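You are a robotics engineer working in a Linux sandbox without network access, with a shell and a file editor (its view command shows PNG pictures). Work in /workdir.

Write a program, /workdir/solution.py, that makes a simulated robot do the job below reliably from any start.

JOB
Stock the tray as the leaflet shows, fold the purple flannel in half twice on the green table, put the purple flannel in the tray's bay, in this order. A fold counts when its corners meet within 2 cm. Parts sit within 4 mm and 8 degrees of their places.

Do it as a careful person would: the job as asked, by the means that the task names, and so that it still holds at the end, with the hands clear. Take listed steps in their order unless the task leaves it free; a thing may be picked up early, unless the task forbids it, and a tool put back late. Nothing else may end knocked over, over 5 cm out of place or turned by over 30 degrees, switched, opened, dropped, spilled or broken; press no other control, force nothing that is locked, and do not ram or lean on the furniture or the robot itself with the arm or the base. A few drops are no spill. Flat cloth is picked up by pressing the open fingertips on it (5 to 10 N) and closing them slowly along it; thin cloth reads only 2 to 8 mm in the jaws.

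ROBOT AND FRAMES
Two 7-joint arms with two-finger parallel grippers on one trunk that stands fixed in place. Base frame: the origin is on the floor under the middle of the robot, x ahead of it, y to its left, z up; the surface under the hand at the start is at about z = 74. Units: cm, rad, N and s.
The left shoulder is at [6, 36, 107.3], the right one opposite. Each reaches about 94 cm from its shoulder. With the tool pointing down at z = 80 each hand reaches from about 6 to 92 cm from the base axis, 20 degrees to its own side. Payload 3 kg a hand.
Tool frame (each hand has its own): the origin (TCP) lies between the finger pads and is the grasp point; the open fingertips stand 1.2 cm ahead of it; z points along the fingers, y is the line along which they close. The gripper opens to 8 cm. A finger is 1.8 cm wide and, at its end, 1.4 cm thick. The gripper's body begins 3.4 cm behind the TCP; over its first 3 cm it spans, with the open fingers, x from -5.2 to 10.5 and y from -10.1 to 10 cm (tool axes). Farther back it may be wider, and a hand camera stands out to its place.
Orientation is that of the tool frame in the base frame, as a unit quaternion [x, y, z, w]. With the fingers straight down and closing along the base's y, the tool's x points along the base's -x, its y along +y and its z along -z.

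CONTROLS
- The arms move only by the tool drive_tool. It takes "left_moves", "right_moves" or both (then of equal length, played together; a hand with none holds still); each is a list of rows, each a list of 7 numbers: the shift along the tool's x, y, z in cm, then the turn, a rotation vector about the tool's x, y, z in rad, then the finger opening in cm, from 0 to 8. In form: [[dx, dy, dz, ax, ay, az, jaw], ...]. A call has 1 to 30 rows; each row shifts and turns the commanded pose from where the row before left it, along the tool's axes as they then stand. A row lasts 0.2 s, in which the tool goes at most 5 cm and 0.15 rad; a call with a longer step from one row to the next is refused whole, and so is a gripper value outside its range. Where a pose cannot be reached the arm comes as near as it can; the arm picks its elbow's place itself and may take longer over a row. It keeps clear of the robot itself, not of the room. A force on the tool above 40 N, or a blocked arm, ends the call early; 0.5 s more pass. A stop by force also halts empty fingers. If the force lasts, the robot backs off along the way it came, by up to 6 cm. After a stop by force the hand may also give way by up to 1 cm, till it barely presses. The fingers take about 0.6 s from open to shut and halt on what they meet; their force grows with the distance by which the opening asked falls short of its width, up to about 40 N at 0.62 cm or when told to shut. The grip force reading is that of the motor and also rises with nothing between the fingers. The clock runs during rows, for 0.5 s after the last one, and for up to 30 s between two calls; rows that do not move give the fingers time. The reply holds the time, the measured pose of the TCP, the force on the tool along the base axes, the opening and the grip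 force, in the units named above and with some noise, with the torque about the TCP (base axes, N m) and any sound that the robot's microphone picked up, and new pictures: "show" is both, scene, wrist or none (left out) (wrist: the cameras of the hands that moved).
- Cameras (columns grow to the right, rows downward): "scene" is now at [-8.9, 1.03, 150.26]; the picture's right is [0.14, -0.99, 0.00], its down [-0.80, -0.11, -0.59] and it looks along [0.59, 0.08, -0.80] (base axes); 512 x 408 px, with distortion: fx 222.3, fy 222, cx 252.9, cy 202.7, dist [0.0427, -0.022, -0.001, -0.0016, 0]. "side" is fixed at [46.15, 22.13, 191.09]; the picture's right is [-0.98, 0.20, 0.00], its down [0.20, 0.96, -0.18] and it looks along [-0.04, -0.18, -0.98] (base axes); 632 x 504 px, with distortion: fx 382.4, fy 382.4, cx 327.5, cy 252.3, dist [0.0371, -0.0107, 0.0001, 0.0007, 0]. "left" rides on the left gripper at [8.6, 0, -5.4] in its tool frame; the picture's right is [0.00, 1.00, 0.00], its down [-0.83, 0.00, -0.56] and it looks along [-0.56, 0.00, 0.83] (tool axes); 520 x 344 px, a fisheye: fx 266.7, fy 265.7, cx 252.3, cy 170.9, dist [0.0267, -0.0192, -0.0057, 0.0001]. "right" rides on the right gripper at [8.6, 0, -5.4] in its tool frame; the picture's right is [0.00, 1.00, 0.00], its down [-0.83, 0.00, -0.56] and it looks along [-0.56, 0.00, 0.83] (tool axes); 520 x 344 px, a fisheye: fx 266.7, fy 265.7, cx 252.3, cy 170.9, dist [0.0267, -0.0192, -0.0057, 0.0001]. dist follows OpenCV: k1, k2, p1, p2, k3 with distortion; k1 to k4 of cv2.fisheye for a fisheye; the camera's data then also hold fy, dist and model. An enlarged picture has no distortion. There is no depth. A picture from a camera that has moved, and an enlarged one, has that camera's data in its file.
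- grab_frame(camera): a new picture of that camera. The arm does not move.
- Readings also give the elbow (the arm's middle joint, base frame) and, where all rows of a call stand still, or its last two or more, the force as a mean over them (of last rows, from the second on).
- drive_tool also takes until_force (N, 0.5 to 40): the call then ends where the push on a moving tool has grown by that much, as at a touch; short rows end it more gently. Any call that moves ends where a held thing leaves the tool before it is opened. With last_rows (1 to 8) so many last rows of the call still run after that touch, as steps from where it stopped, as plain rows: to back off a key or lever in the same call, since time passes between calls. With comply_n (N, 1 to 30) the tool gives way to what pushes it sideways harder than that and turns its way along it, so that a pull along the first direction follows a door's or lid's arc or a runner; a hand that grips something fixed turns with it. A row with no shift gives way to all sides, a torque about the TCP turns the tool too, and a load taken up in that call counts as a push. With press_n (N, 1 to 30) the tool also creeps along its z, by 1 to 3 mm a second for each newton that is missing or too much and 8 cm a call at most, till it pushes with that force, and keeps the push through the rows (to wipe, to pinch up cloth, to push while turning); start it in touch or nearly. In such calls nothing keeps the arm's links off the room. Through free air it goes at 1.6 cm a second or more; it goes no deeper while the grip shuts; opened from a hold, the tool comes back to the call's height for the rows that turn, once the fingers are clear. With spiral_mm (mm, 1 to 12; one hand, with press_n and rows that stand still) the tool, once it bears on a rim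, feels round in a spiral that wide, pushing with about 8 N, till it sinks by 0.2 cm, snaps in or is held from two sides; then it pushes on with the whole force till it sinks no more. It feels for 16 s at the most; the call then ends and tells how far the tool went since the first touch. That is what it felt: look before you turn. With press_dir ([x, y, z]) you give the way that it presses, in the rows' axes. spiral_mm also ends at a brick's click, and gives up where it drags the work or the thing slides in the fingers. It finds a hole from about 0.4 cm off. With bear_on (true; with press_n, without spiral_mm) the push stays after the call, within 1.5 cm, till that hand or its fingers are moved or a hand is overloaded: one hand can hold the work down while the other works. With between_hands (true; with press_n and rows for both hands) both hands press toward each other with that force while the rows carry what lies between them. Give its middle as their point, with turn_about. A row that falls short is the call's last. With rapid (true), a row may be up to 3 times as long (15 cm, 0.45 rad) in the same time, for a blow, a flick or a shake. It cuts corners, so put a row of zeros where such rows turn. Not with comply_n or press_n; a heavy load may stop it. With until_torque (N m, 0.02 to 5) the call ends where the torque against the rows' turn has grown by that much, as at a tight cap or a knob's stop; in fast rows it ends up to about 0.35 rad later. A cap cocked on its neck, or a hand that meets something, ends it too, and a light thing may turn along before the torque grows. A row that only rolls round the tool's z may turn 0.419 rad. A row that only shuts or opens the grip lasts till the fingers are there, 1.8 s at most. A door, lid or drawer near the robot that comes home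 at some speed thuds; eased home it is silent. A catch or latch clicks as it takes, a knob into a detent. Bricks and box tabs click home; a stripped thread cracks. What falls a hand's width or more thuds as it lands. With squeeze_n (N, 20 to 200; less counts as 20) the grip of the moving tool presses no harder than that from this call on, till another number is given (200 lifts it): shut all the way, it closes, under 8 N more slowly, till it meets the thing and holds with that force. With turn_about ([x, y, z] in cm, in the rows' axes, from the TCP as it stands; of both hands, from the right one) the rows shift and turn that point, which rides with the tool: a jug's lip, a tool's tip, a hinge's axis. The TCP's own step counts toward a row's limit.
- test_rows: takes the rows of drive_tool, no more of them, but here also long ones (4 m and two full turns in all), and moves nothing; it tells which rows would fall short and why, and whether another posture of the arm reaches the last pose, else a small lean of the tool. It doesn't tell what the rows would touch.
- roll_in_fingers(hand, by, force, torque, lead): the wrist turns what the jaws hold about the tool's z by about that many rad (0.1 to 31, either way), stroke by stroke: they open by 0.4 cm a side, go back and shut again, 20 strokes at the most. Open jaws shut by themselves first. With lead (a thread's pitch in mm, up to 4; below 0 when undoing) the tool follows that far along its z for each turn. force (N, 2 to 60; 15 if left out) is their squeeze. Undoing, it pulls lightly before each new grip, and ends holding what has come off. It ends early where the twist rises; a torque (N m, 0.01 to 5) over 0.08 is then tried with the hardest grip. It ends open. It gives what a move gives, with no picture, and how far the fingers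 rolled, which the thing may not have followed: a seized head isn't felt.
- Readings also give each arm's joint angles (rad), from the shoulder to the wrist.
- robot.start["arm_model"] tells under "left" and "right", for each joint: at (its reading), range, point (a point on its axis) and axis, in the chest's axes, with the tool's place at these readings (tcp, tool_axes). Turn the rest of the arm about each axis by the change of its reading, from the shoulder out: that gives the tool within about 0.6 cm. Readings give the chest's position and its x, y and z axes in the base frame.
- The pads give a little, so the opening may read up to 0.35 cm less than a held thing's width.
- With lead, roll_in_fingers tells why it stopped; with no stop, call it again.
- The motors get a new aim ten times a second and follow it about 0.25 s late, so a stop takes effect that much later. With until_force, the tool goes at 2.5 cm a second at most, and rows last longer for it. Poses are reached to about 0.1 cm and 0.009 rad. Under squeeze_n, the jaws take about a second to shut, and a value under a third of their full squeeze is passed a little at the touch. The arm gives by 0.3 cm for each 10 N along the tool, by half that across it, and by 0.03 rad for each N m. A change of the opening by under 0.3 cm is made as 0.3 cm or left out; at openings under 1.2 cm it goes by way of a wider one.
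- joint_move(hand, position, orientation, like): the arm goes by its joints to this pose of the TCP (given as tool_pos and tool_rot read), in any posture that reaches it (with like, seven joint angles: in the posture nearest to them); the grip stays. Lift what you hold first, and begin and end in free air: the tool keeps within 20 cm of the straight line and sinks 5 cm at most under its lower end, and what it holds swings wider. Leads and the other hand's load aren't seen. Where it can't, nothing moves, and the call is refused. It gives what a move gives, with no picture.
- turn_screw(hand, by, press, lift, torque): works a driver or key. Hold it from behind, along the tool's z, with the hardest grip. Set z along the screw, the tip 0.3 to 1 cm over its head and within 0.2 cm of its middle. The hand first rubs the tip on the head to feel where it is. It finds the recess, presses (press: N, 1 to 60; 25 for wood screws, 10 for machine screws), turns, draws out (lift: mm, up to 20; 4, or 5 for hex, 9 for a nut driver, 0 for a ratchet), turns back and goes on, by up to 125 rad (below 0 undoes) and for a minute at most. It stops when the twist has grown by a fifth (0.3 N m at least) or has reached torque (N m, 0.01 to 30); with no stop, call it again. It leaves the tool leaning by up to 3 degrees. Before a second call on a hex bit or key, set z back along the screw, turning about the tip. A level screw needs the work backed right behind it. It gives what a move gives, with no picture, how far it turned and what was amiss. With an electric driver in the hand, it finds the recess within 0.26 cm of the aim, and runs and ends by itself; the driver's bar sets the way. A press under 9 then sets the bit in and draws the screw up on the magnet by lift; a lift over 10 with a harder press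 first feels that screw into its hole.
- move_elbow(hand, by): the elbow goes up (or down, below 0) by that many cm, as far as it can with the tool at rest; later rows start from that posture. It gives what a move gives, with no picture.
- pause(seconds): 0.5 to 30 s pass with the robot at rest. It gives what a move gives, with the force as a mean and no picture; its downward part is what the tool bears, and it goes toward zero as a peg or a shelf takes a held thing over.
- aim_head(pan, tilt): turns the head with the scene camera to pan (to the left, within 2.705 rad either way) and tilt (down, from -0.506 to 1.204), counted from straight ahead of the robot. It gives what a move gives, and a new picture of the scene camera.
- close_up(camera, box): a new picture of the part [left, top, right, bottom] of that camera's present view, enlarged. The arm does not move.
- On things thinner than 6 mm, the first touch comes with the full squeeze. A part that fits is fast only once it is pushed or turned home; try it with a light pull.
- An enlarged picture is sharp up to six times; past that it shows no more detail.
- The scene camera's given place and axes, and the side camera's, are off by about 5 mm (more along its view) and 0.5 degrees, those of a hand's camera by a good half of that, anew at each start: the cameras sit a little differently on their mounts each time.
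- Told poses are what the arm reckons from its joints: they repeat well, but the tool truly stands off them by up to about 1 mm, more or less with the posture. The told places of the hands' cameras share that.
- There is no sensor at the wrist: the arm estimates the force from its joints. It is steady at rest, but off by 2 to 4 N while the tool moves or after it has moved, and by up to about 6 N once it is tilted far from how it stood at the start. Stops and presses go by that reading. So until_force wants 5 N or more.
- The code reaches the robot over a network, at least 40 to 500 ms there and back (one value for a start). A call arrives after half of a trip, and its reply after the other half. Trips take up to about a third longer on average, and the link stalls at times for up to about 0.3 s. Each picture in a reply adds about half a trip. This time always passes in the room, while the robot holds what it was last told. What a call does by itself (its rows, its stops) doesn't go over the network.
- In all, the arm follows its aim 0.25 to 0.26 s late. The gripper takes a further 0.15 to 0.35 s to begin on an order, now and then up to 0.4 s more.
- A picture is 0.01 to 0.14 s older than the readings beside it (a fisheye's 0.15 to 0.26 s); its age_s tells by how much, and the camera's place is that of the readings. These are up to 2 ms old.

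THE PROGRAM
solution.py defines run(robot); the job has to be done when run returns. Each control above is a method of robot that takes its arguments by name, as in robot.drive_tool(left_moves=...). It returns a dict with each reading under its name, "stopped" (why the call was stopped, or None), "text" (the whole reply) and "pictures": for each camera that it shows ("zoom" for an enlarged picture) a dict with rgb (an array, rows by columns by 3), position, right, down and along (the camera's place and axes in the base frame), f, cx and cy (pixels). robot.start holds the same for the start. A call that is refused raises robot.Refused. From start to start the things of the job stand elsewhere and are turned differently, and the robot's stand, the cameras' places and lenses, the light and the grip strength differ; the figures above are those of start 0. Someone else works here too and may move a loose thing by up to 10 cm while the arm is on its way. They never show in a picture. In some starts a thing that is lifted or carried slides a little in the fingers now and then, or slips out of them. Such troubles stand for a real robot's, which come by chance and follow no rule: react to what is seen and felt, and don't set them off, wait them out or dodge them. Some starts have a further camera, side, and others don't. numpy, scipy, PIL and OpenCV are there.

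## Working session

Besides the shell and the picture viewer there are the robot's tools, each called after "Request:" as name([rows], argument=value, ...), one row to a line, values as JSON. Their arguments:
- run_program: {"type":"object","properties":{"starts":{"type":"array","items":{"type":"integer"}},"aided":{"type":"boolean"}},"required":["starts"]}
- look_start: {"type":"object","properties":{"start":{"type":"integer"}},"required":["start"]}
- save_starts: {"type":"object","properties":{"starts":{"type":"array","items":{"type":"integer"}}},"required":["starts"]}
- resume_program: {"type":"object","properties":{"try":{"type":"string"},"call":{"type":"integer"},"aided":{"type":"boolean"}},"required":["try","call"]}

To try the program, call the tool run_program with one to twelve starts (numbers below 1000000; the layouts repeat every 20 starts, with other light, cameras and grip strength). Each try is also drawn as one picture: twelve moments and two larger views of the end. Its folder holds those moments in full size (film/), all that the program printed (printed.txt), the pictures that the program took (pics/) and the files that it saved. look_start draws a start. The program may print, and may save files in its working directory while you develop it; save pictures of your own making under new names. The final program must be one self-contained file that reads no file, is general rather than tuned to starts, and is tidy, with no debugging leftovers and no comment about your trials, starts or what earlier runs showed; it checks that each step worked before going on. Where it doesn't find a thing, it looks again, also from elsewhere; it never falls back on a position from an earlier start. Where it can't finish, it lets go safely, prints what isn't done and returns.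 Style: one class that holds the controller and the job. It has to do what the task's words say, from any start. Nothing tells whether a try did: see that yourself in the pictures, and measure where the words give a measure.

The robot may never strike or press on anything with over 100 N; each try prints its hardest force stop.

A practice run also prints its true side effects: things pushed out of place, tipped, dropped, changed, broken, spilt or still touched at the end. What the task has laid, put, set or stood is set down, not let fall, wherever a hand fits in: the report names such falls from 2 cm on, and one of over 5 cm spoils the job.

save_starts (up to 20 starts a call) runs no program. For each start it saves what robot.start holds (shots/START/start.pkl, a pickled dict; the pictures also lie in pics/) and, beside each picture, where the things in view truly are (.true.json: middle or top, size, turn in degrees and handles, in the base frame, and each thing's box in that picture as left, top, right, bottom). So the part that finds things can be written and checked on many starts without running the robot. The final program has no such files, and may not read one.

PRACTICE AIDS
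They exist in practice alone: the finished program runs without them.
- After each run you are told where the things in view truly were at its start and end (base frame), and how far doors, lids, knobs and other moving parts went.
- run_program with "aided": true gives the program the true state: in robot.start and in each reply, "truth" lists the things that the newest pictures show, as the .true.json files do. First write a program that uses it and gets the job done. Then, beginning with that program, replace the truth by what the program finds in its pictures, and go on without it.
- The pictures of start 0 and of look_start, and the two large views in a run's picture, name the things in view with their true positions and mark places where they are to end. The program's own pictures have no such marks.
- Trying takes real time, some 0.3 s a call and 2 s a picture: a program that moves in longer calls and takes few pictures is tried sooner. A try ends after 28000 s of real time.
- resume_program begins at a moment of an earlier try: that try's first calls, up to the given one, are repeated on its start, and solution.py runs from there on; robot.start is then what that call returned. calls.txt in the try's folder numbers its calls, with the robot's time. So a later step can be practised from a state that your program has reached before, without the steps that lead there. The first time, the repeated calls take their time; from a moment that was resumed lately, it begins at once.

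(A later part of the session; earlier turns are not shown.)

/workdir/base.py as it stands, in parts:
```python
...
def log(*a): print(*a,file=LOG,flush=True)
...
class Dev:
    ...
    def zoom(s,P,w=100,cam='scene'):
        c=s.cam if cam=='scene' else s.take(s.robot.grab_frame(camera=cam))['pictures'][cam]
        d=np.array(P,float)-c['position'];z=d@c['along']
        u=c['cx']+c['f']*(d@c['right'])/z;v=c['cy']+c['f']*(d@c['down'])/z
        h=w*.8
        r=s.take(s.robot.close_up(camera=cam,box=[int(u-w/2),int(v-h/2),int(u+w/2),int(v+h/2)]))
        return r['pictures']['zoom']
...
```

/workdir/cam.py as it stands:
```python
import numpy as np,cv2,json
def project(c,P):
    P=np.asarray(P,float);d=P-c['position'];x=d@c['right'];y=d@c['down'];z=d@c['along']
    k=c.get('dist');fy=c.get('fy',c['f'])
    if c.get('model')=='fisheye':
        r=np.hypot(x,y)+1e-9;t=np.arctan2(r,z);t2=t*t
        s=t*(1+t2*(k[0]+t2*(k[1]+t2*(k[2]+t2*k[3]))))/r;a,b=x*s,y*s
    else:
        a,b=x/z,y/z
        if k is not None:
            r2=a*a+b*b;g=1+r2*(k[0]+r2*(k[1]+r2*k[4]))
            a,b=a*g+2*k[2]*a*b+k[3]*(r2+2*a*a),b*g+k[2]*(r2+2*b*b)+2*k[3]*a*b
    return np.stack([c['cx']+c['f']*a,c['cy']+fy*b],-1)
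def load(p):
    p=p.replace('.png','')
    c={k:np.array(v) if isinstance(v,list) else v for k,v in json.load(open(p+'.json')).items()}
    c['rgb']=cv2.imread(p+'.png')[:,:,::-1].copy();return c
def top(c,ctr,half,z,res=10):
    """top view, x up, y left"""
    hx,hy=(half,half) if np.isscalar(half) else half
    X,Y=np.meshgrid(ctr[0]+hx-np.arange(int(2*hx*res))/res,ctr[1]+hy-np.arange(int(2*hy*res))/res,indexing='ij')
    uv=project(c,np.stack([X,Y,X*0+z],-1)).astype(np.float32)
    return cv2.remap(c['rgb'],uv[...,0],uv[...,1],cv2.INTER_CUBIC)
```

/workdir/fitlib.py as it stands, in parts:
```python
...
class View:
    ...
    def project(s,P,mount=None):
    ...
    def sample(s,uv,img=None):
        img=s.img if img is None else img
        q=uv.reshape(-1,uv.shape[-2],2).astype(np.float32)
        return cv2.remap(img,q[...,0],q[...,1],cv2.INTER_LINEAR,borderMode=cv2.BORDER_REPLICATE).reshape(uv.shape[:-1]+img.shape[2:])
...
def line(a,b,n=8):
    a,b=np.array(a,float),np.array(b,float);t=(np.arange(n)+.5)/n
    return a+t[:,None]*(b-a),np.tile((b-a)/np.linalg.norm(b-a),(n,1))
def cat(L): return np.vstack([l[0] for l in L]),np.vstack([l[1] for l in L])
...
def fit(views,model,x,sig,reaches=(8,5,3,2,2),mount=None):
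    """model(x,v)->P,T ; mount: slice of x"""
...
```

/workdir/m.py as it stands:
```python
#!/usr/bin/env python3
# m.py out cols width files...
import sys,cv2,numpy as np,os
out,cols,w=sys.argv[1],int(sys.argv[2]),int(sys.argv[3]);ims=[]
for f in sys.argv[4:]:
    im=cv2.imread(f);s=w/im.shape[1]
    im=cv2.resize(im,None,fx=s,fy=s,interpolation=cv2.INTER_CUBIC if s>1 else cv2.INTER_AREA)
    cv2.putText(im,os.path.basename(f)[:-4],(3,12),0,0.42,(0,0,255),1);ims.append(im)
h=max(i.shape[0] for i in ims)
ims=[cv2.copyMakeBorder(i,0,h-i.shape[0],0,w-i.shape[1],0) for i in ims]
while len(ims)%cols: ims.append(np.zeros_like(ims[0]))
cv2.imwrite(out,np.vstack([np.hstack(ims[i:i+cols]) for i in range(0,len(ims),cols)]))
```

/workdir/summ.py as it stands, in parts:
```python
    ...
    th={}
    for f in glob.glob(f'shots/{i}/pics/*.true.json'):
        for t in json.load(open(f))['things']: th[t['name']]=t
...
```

```bash
cd /workdir
cat > g4.py <<'E'
import json,glob,numpy as np,cv2,collections
np.set_printoptions(precision=2,suppress=True,linewidth=200)
D=collections.defaultdict(list)
def feat(px):
    l=np.log(px.astype(float)+6);return np.stack([l[...,0]-l[...,1],l[...,2]-l[...,1],l.max(-1)],-1)
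for f in glob.glob('shots/*/**/*.true.json',recursive=True):
    cam=f.split('_')[-1].split('.')[0];im=cv2.imread(f.replace('.true.json','.png'))[:,:,::-1];F=feat(im)
    g=F[(F[...,0]<-.03)&(F[...,1]<0.05)&(F[...,1]>-.35)&(F[...,0]>-.35)&(F[...,2]>4)];tb=np.median(g,0)
    D[cam,'table'].append(np.r_[tb,0,0,0])
    T=json.load(open(f));T=T if isinstance(T,list) else T.get('things',T)
    for t in T:
        if 'box' not in t or t['name'] in('green table',"tray's bay"): continue
        l,u,r,b=t['box'];w,h=r-l,b-u
        if l<1 or u<1 or r>im.shape[1]-2 or b>im.shape[0]-2: continue
        p=F[int(u+.3*h):int(b-.3*h)+1,int(l+.3*w):int(r-.3*w)+1].reshape(-1,3);m=np.median(p,0)
        D[cam,t['name']].append(np.r_[m,m-tb])
for n in sorted({k[1] for k in D}):
    for cam in('scene','left'):
        a=np.array(D[cam,n])
        if len(a)>3: print(n[:16].ljust(16),cam[0],len(a),np.percentile(a[:,:3],[10,50,90],axis=0).T.round(2).tolist(),'rel',np.percentile(a[:,3:],[10,50,90],axis=0).T.round(2).tolist())
E
python3 g4.py; python3 m.py v/a.png 4 480 $(for s in 0 1 2 3 4 5; do ls runs/017_start2$s/pics/*scene.png | sed -n 2p; done) runs/016_start1{3,5}/pics/002_scene.png
```

```text
blue tumbler     s 20 [[-0.4, -0.37, -0.33], [0.08, 0.15, 0.18], [4.4, 4.77, 4.96]] rel [[-0.29, -0.28, -0.26], [0.25, 0.29, 0.35], [-0.42, -0.2, -0.05]]
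blue tumbler     l 6 [[-0.42, -0.35, -0.17], [0.11, 0.21, 0.24], [3.4, 3.47, 4.31]] rel [[-0.32, -0.25, -0.06], [0.27, 0.37, 0.39], [-1.76, -1.6, -0.78]]
guest soap       s 20 [[0.05, 0.09, 0.14], [-0.33, -0.24, -0.18], [5.26, 5.41, 5.5]] rel [[0.14, 0.19, 0.23], [-0.15, -0.11, -0.06], [0.34, 0.41, 0.6]]
guest soap       l 9 [[0.07, 0.08, 0.11], [-0.27, -0.24, -0.23], [5.23, 5.36, 5.52]] rel [[0.15, 0.18, 0.23], [-0.11, -0.1, -0.07], [0.22, 0.3, 0.47]]
leaflet          s 12 [[0.03, 0.07, 0.09], [-0.18, -0.11, -0.08], [5.05, 5.16, 5.26]] rel [[0.13, 0.15, 0.16], [0.02, 0.04, 0.06], [0.12, 0.19, 0.39]]
little black bot s 20 [[-0.1, -0.01, 0.03], [-0.19, -0.11, -0.07], [3.56, 3.84, 4.84]] rel [[0.02, 0.08, 0.1], [-0.02, 0.03, 0.05], [-1.29, -1.12, -0.12]]
little black bot l 11 [[-0.03, 0.0, 0.02], [-0.13, -0.08, -0.05], [3.64, 3.91, 4.09]] rel [[0.07, 0.08, 0.11], [0.02, 0.08, 0.09], [-1.28, -1.24, -1.1]]
little green bot s 20 [[-0.59, -0.48, -0.1], [-0.57, -0.48, -0.18], [4.45, 4.62, 4.88]] rel [[-0.48, -0.4, 0.02], [-0.4, -0.36, -0.02], [-0.49, -0.33, -0.0]]
little green bot l 10 [[-0.56, -0.52, -0.1], [-0.58, -0.47, -0.25], [4.34, 4.66, 4.98]] rel [[-0.46, -0.4, -0.01], [-0.4, -0.32, -0.09], [-0.66, -0.5, -0.21]]
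little pink bott s 20 [[0.1, 0.35, 0.45], [-0.09, -0.0, 0.05], [4.98, 5.16, 5.27]] rel [[0.21, 0.46, 0.56], [0.07, 0.13, 0.18], [0.05, 0.18, 0.34]]
little pink bott l 10 [[0.34, 0.42, 0.45], [-0.05, 0.03, 0.09], [5.09, 5.17, 5.34]] rel [[0.42, 0.52, 0.56], [0.15, 0.2, 0.23], [0.05, 0.15, 0.21]]
little yellow bo s 20 [[0.06, 0.16, 0.22], [-1.07, -0.81, -0.39], [4.96, 5.11, 5.24]] rel [[0.16, 0.25, 0.3], [-0.87, -0.67, -0.3], [0.05, 0.16, 0.31]]
little yellow bo l 7 [[0.12, 0.16, 0.19], [-1.05, -0.98, -0.67], [4.99, 5.2, 5.3]] rel [[0.21, 0.26, 0.31], [-0.9, -0.85, -0.52], [-0.11, 0.04, 0.21]]
purple flannel   s 20 [[0.26, 0.29, 0.33], [0.41, 0.46, 0.5], [4.38, 4.62, 4.81]] rel [[0.36, 0.38, 0.4], [0.57, 0.6, 0.64], [-0.51, -0.37, -0.18]]
soap dish        s 20 [[-0.01, 0.02, 0.05], [-0.12, -0.06, -0.03], [5.08, 5.32, 5.44]] rel [[0.08, 0.1, 0.13], [0.05, 0.08, 0.11], [0.16, 0.3, 0.56]]
soap dish        l 7 [[0.02, 0.02, 0.04], [-0.08, -0.07, -0.05], [5.05, 5.32, 5.45]] rel [[0.1, 0.13, 0.14], [0.08, 0.09, 0.1], [0.11, 0.2, 0.32]]
table            s 20 [[-0.11, -0.09, -0.06], [-0.24, -0.14, -0.08], [4.77, 4.97, 5.1]] rel [[0.0, 0.0, 0.0], [0.0, 0.0, 0.0], [0.0, 0.0, 0.0]]
table            l 20 [[-0.12, -0.09, -0.08], [-0.23, -0.16, -0.12], [4.81, 4.98, 5.2]] rel [[0.0, 0.0, 0.0], [0.0, 0.0, 0.0], [0.0, 0.0, 0.0]]
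welcome tray     s 20 [[0.18, 0.25, 0.29], [-0.59, -0.44, -0.35], [4.95, 5.17, 5.27]] rel [[0.28, 0.32, 0.4], [-0.44, -0.29, -0.23], [0.07, 0.18, 0.31]]
welcome tray     l 12 [[0.22, 0.26, 0.3], [-0.62, -0.56, -0.54], [4.94, 5.17, 5.29]] rel [[0.31, 0.35, 0.41], [-0.45, -0.4, -0.36], [-0.02, 0.04, 0.15]]
```

View /workdir/v/a.png

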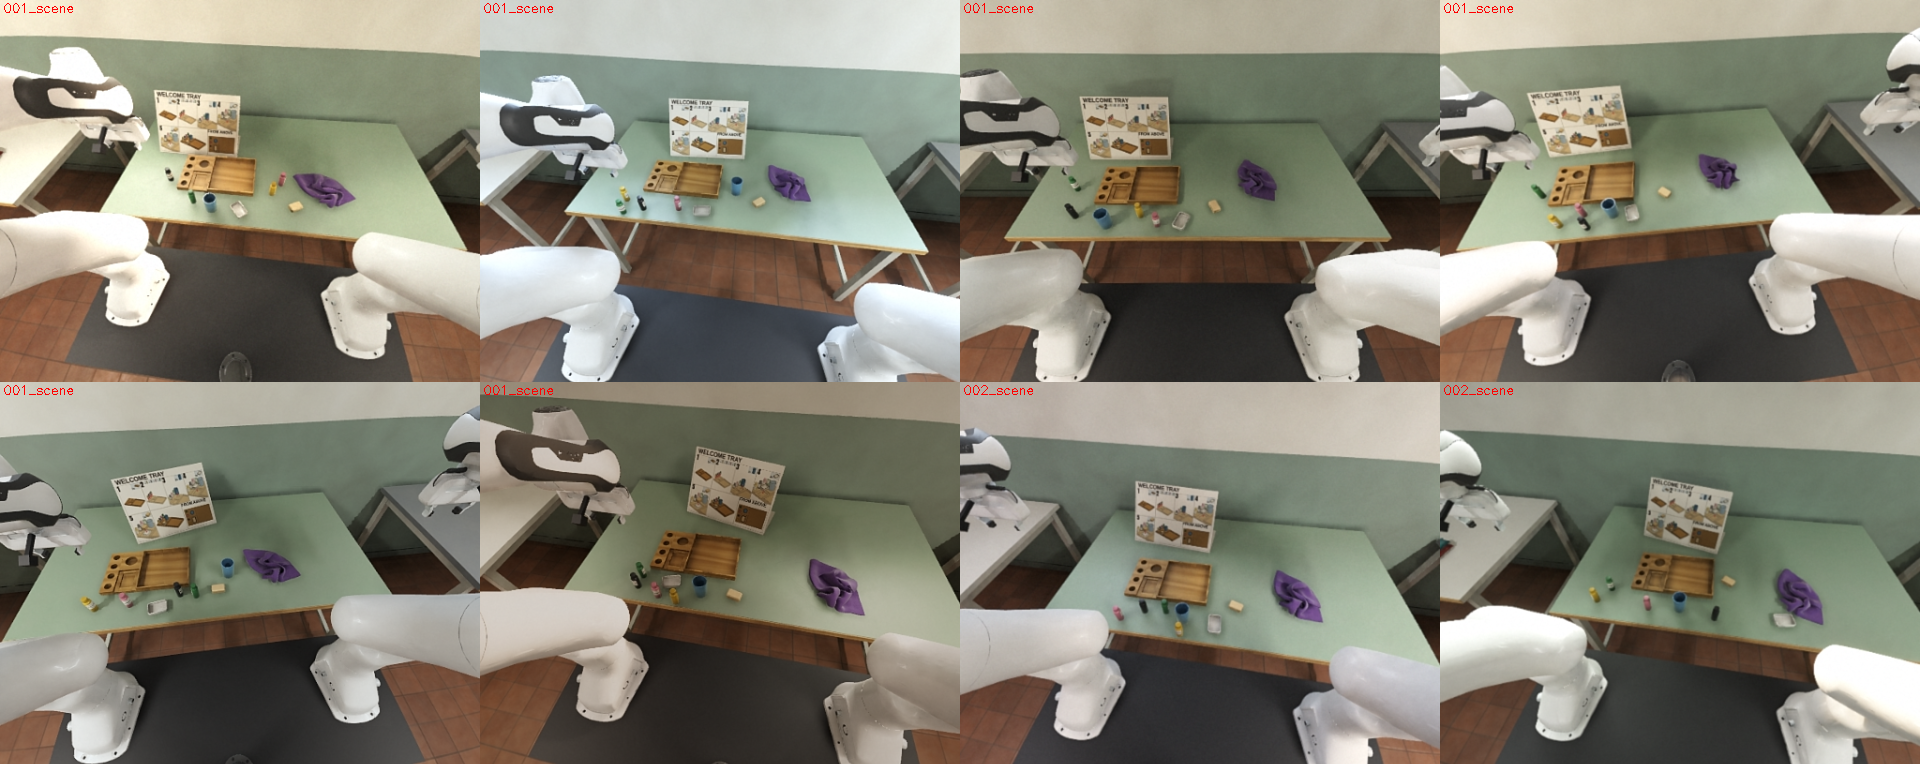

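```bash
cd /workdir && cat > g5.py <<'E'
from fitlib import *
import pickle,glob,json
np.set_printoptions(precision=2,suppress=True,linewidth=200)
ims=[]
for st in(5,13,15):
    d=f'runs/016_start{st}/';T=pickle.load(open(d+'truth.pkl','rb'));L=T['leaflet'];tc=np.array(T['welcome tray']['centre'])*[1,1,0]
    v=View(load(sorted(glob.glob(d+'pics/*zoom.png'))[2]));v2=View(load(d+'pics/002_scene.png'))
    R=Rot.from_euler('z',L['yaw']+90,degrees=True).as_matrix();c=np.array(L['centre'])*[1,1,0]
    def corners(x): return np.array([[x[0],x[4]+21,74+x[1]],[x[0],x[4]-21,74+x[1]],[x[2],x[4]-21,74+x[3]],[x[2],x[4]+21,74+x[3]]])@R.T+c
    def model(x,v): C=corners(x);return cat([line(C[i],C[(i+1)%4],20) for i in range(4)])
    best=max((fit([v,v2],model,[-9.6,0.1,x2,26.4,0],[.7,.1,1,.2,1],(12,8,5,3,2)) for x2 in(-2,1,4,7,9)),key=lambda r:r[1]);x=best[0];print(st,best[:3],L['centre'])
    C=corners(x);a,b=np.meshgrid(np.linspace(0,1,840),np.linspace(1,0,594))
    ims.append(v.sample(v.project(C[0]+a[...,None]*(C[1]-C[0])+b[...,None]*(C[3]-C[0])),v.rgb)[:,:,::-1])
cv2.imwrite('v/a.png',np.hstack(ims[1:]))
E
python3 g5.py
```

```text
5 (array([-8.72,  0.13,  5.9 , 26.74,  0.63]), np.float32(0.73551226), np.float64(0.4926474784185797)) [87.7, 11.8, 87.3]
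13 (array([-8.68,  0.19,  5.48, 27.05,  0.54]), np.float32(0.7711049), np.float64(0.461111192639305)) [83.4, 26.3, 87.3]Traceback (most recent call last):
  File "/workdir/g5.py", line 6, in <module>
    d=f'runs/016_start{st}/';T=pickle.load(open(d+'truth.pkl','rb'));L=T['leaflet'];tc=np.array(T['welcome tray']['centre'])*[1,1,0]
                                                                       ~^^^^^^^^^^^
KeyError: 'leaflet'
```

View /workdir/v/a.png

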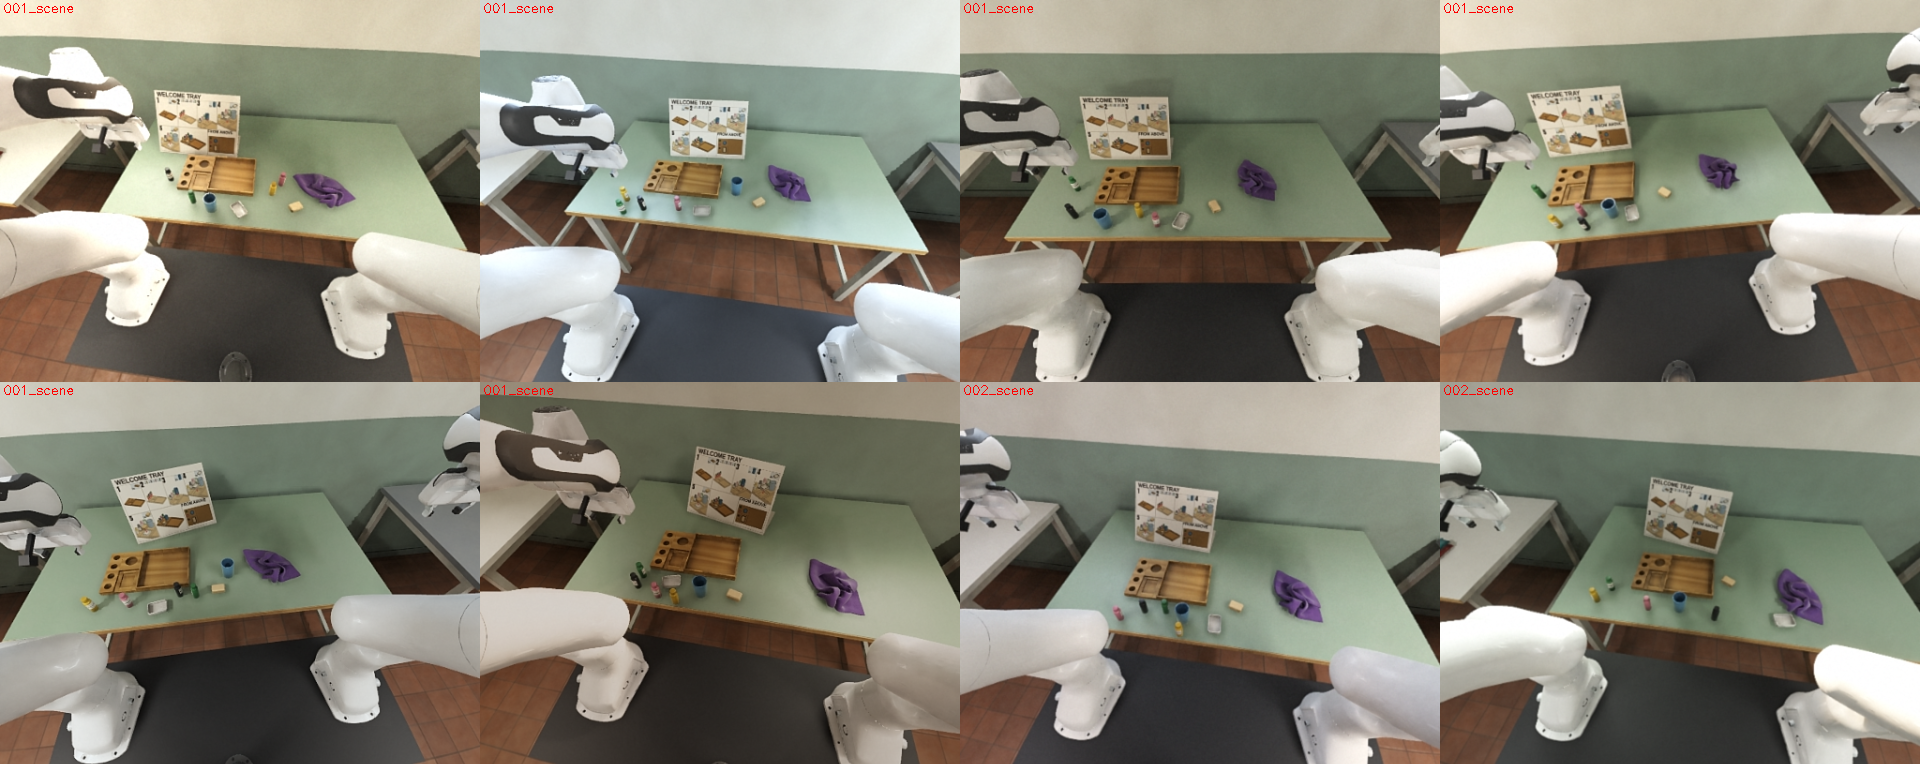

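```bash
cd /workdir && sed -i 's/for st in(5,13,15)/for st in(5,13)/; s/ims\[1:\]/ims[1:]/' g5.py && python3 g5.py
```

```text
5 (array([-8.72,  0.13,  5.9 , 26.74,  0.63]), np.float32(0.73551226), np.float64(0.4926474784185797)) [87.7, 11.8, 87.3]
13 (array([-8.68,  0.19,  5.48, 27.05,  0.54]), np.float32(0.7711049), np.float64(0.461111192639305)) [83.4, 26.3, 87.3]
```

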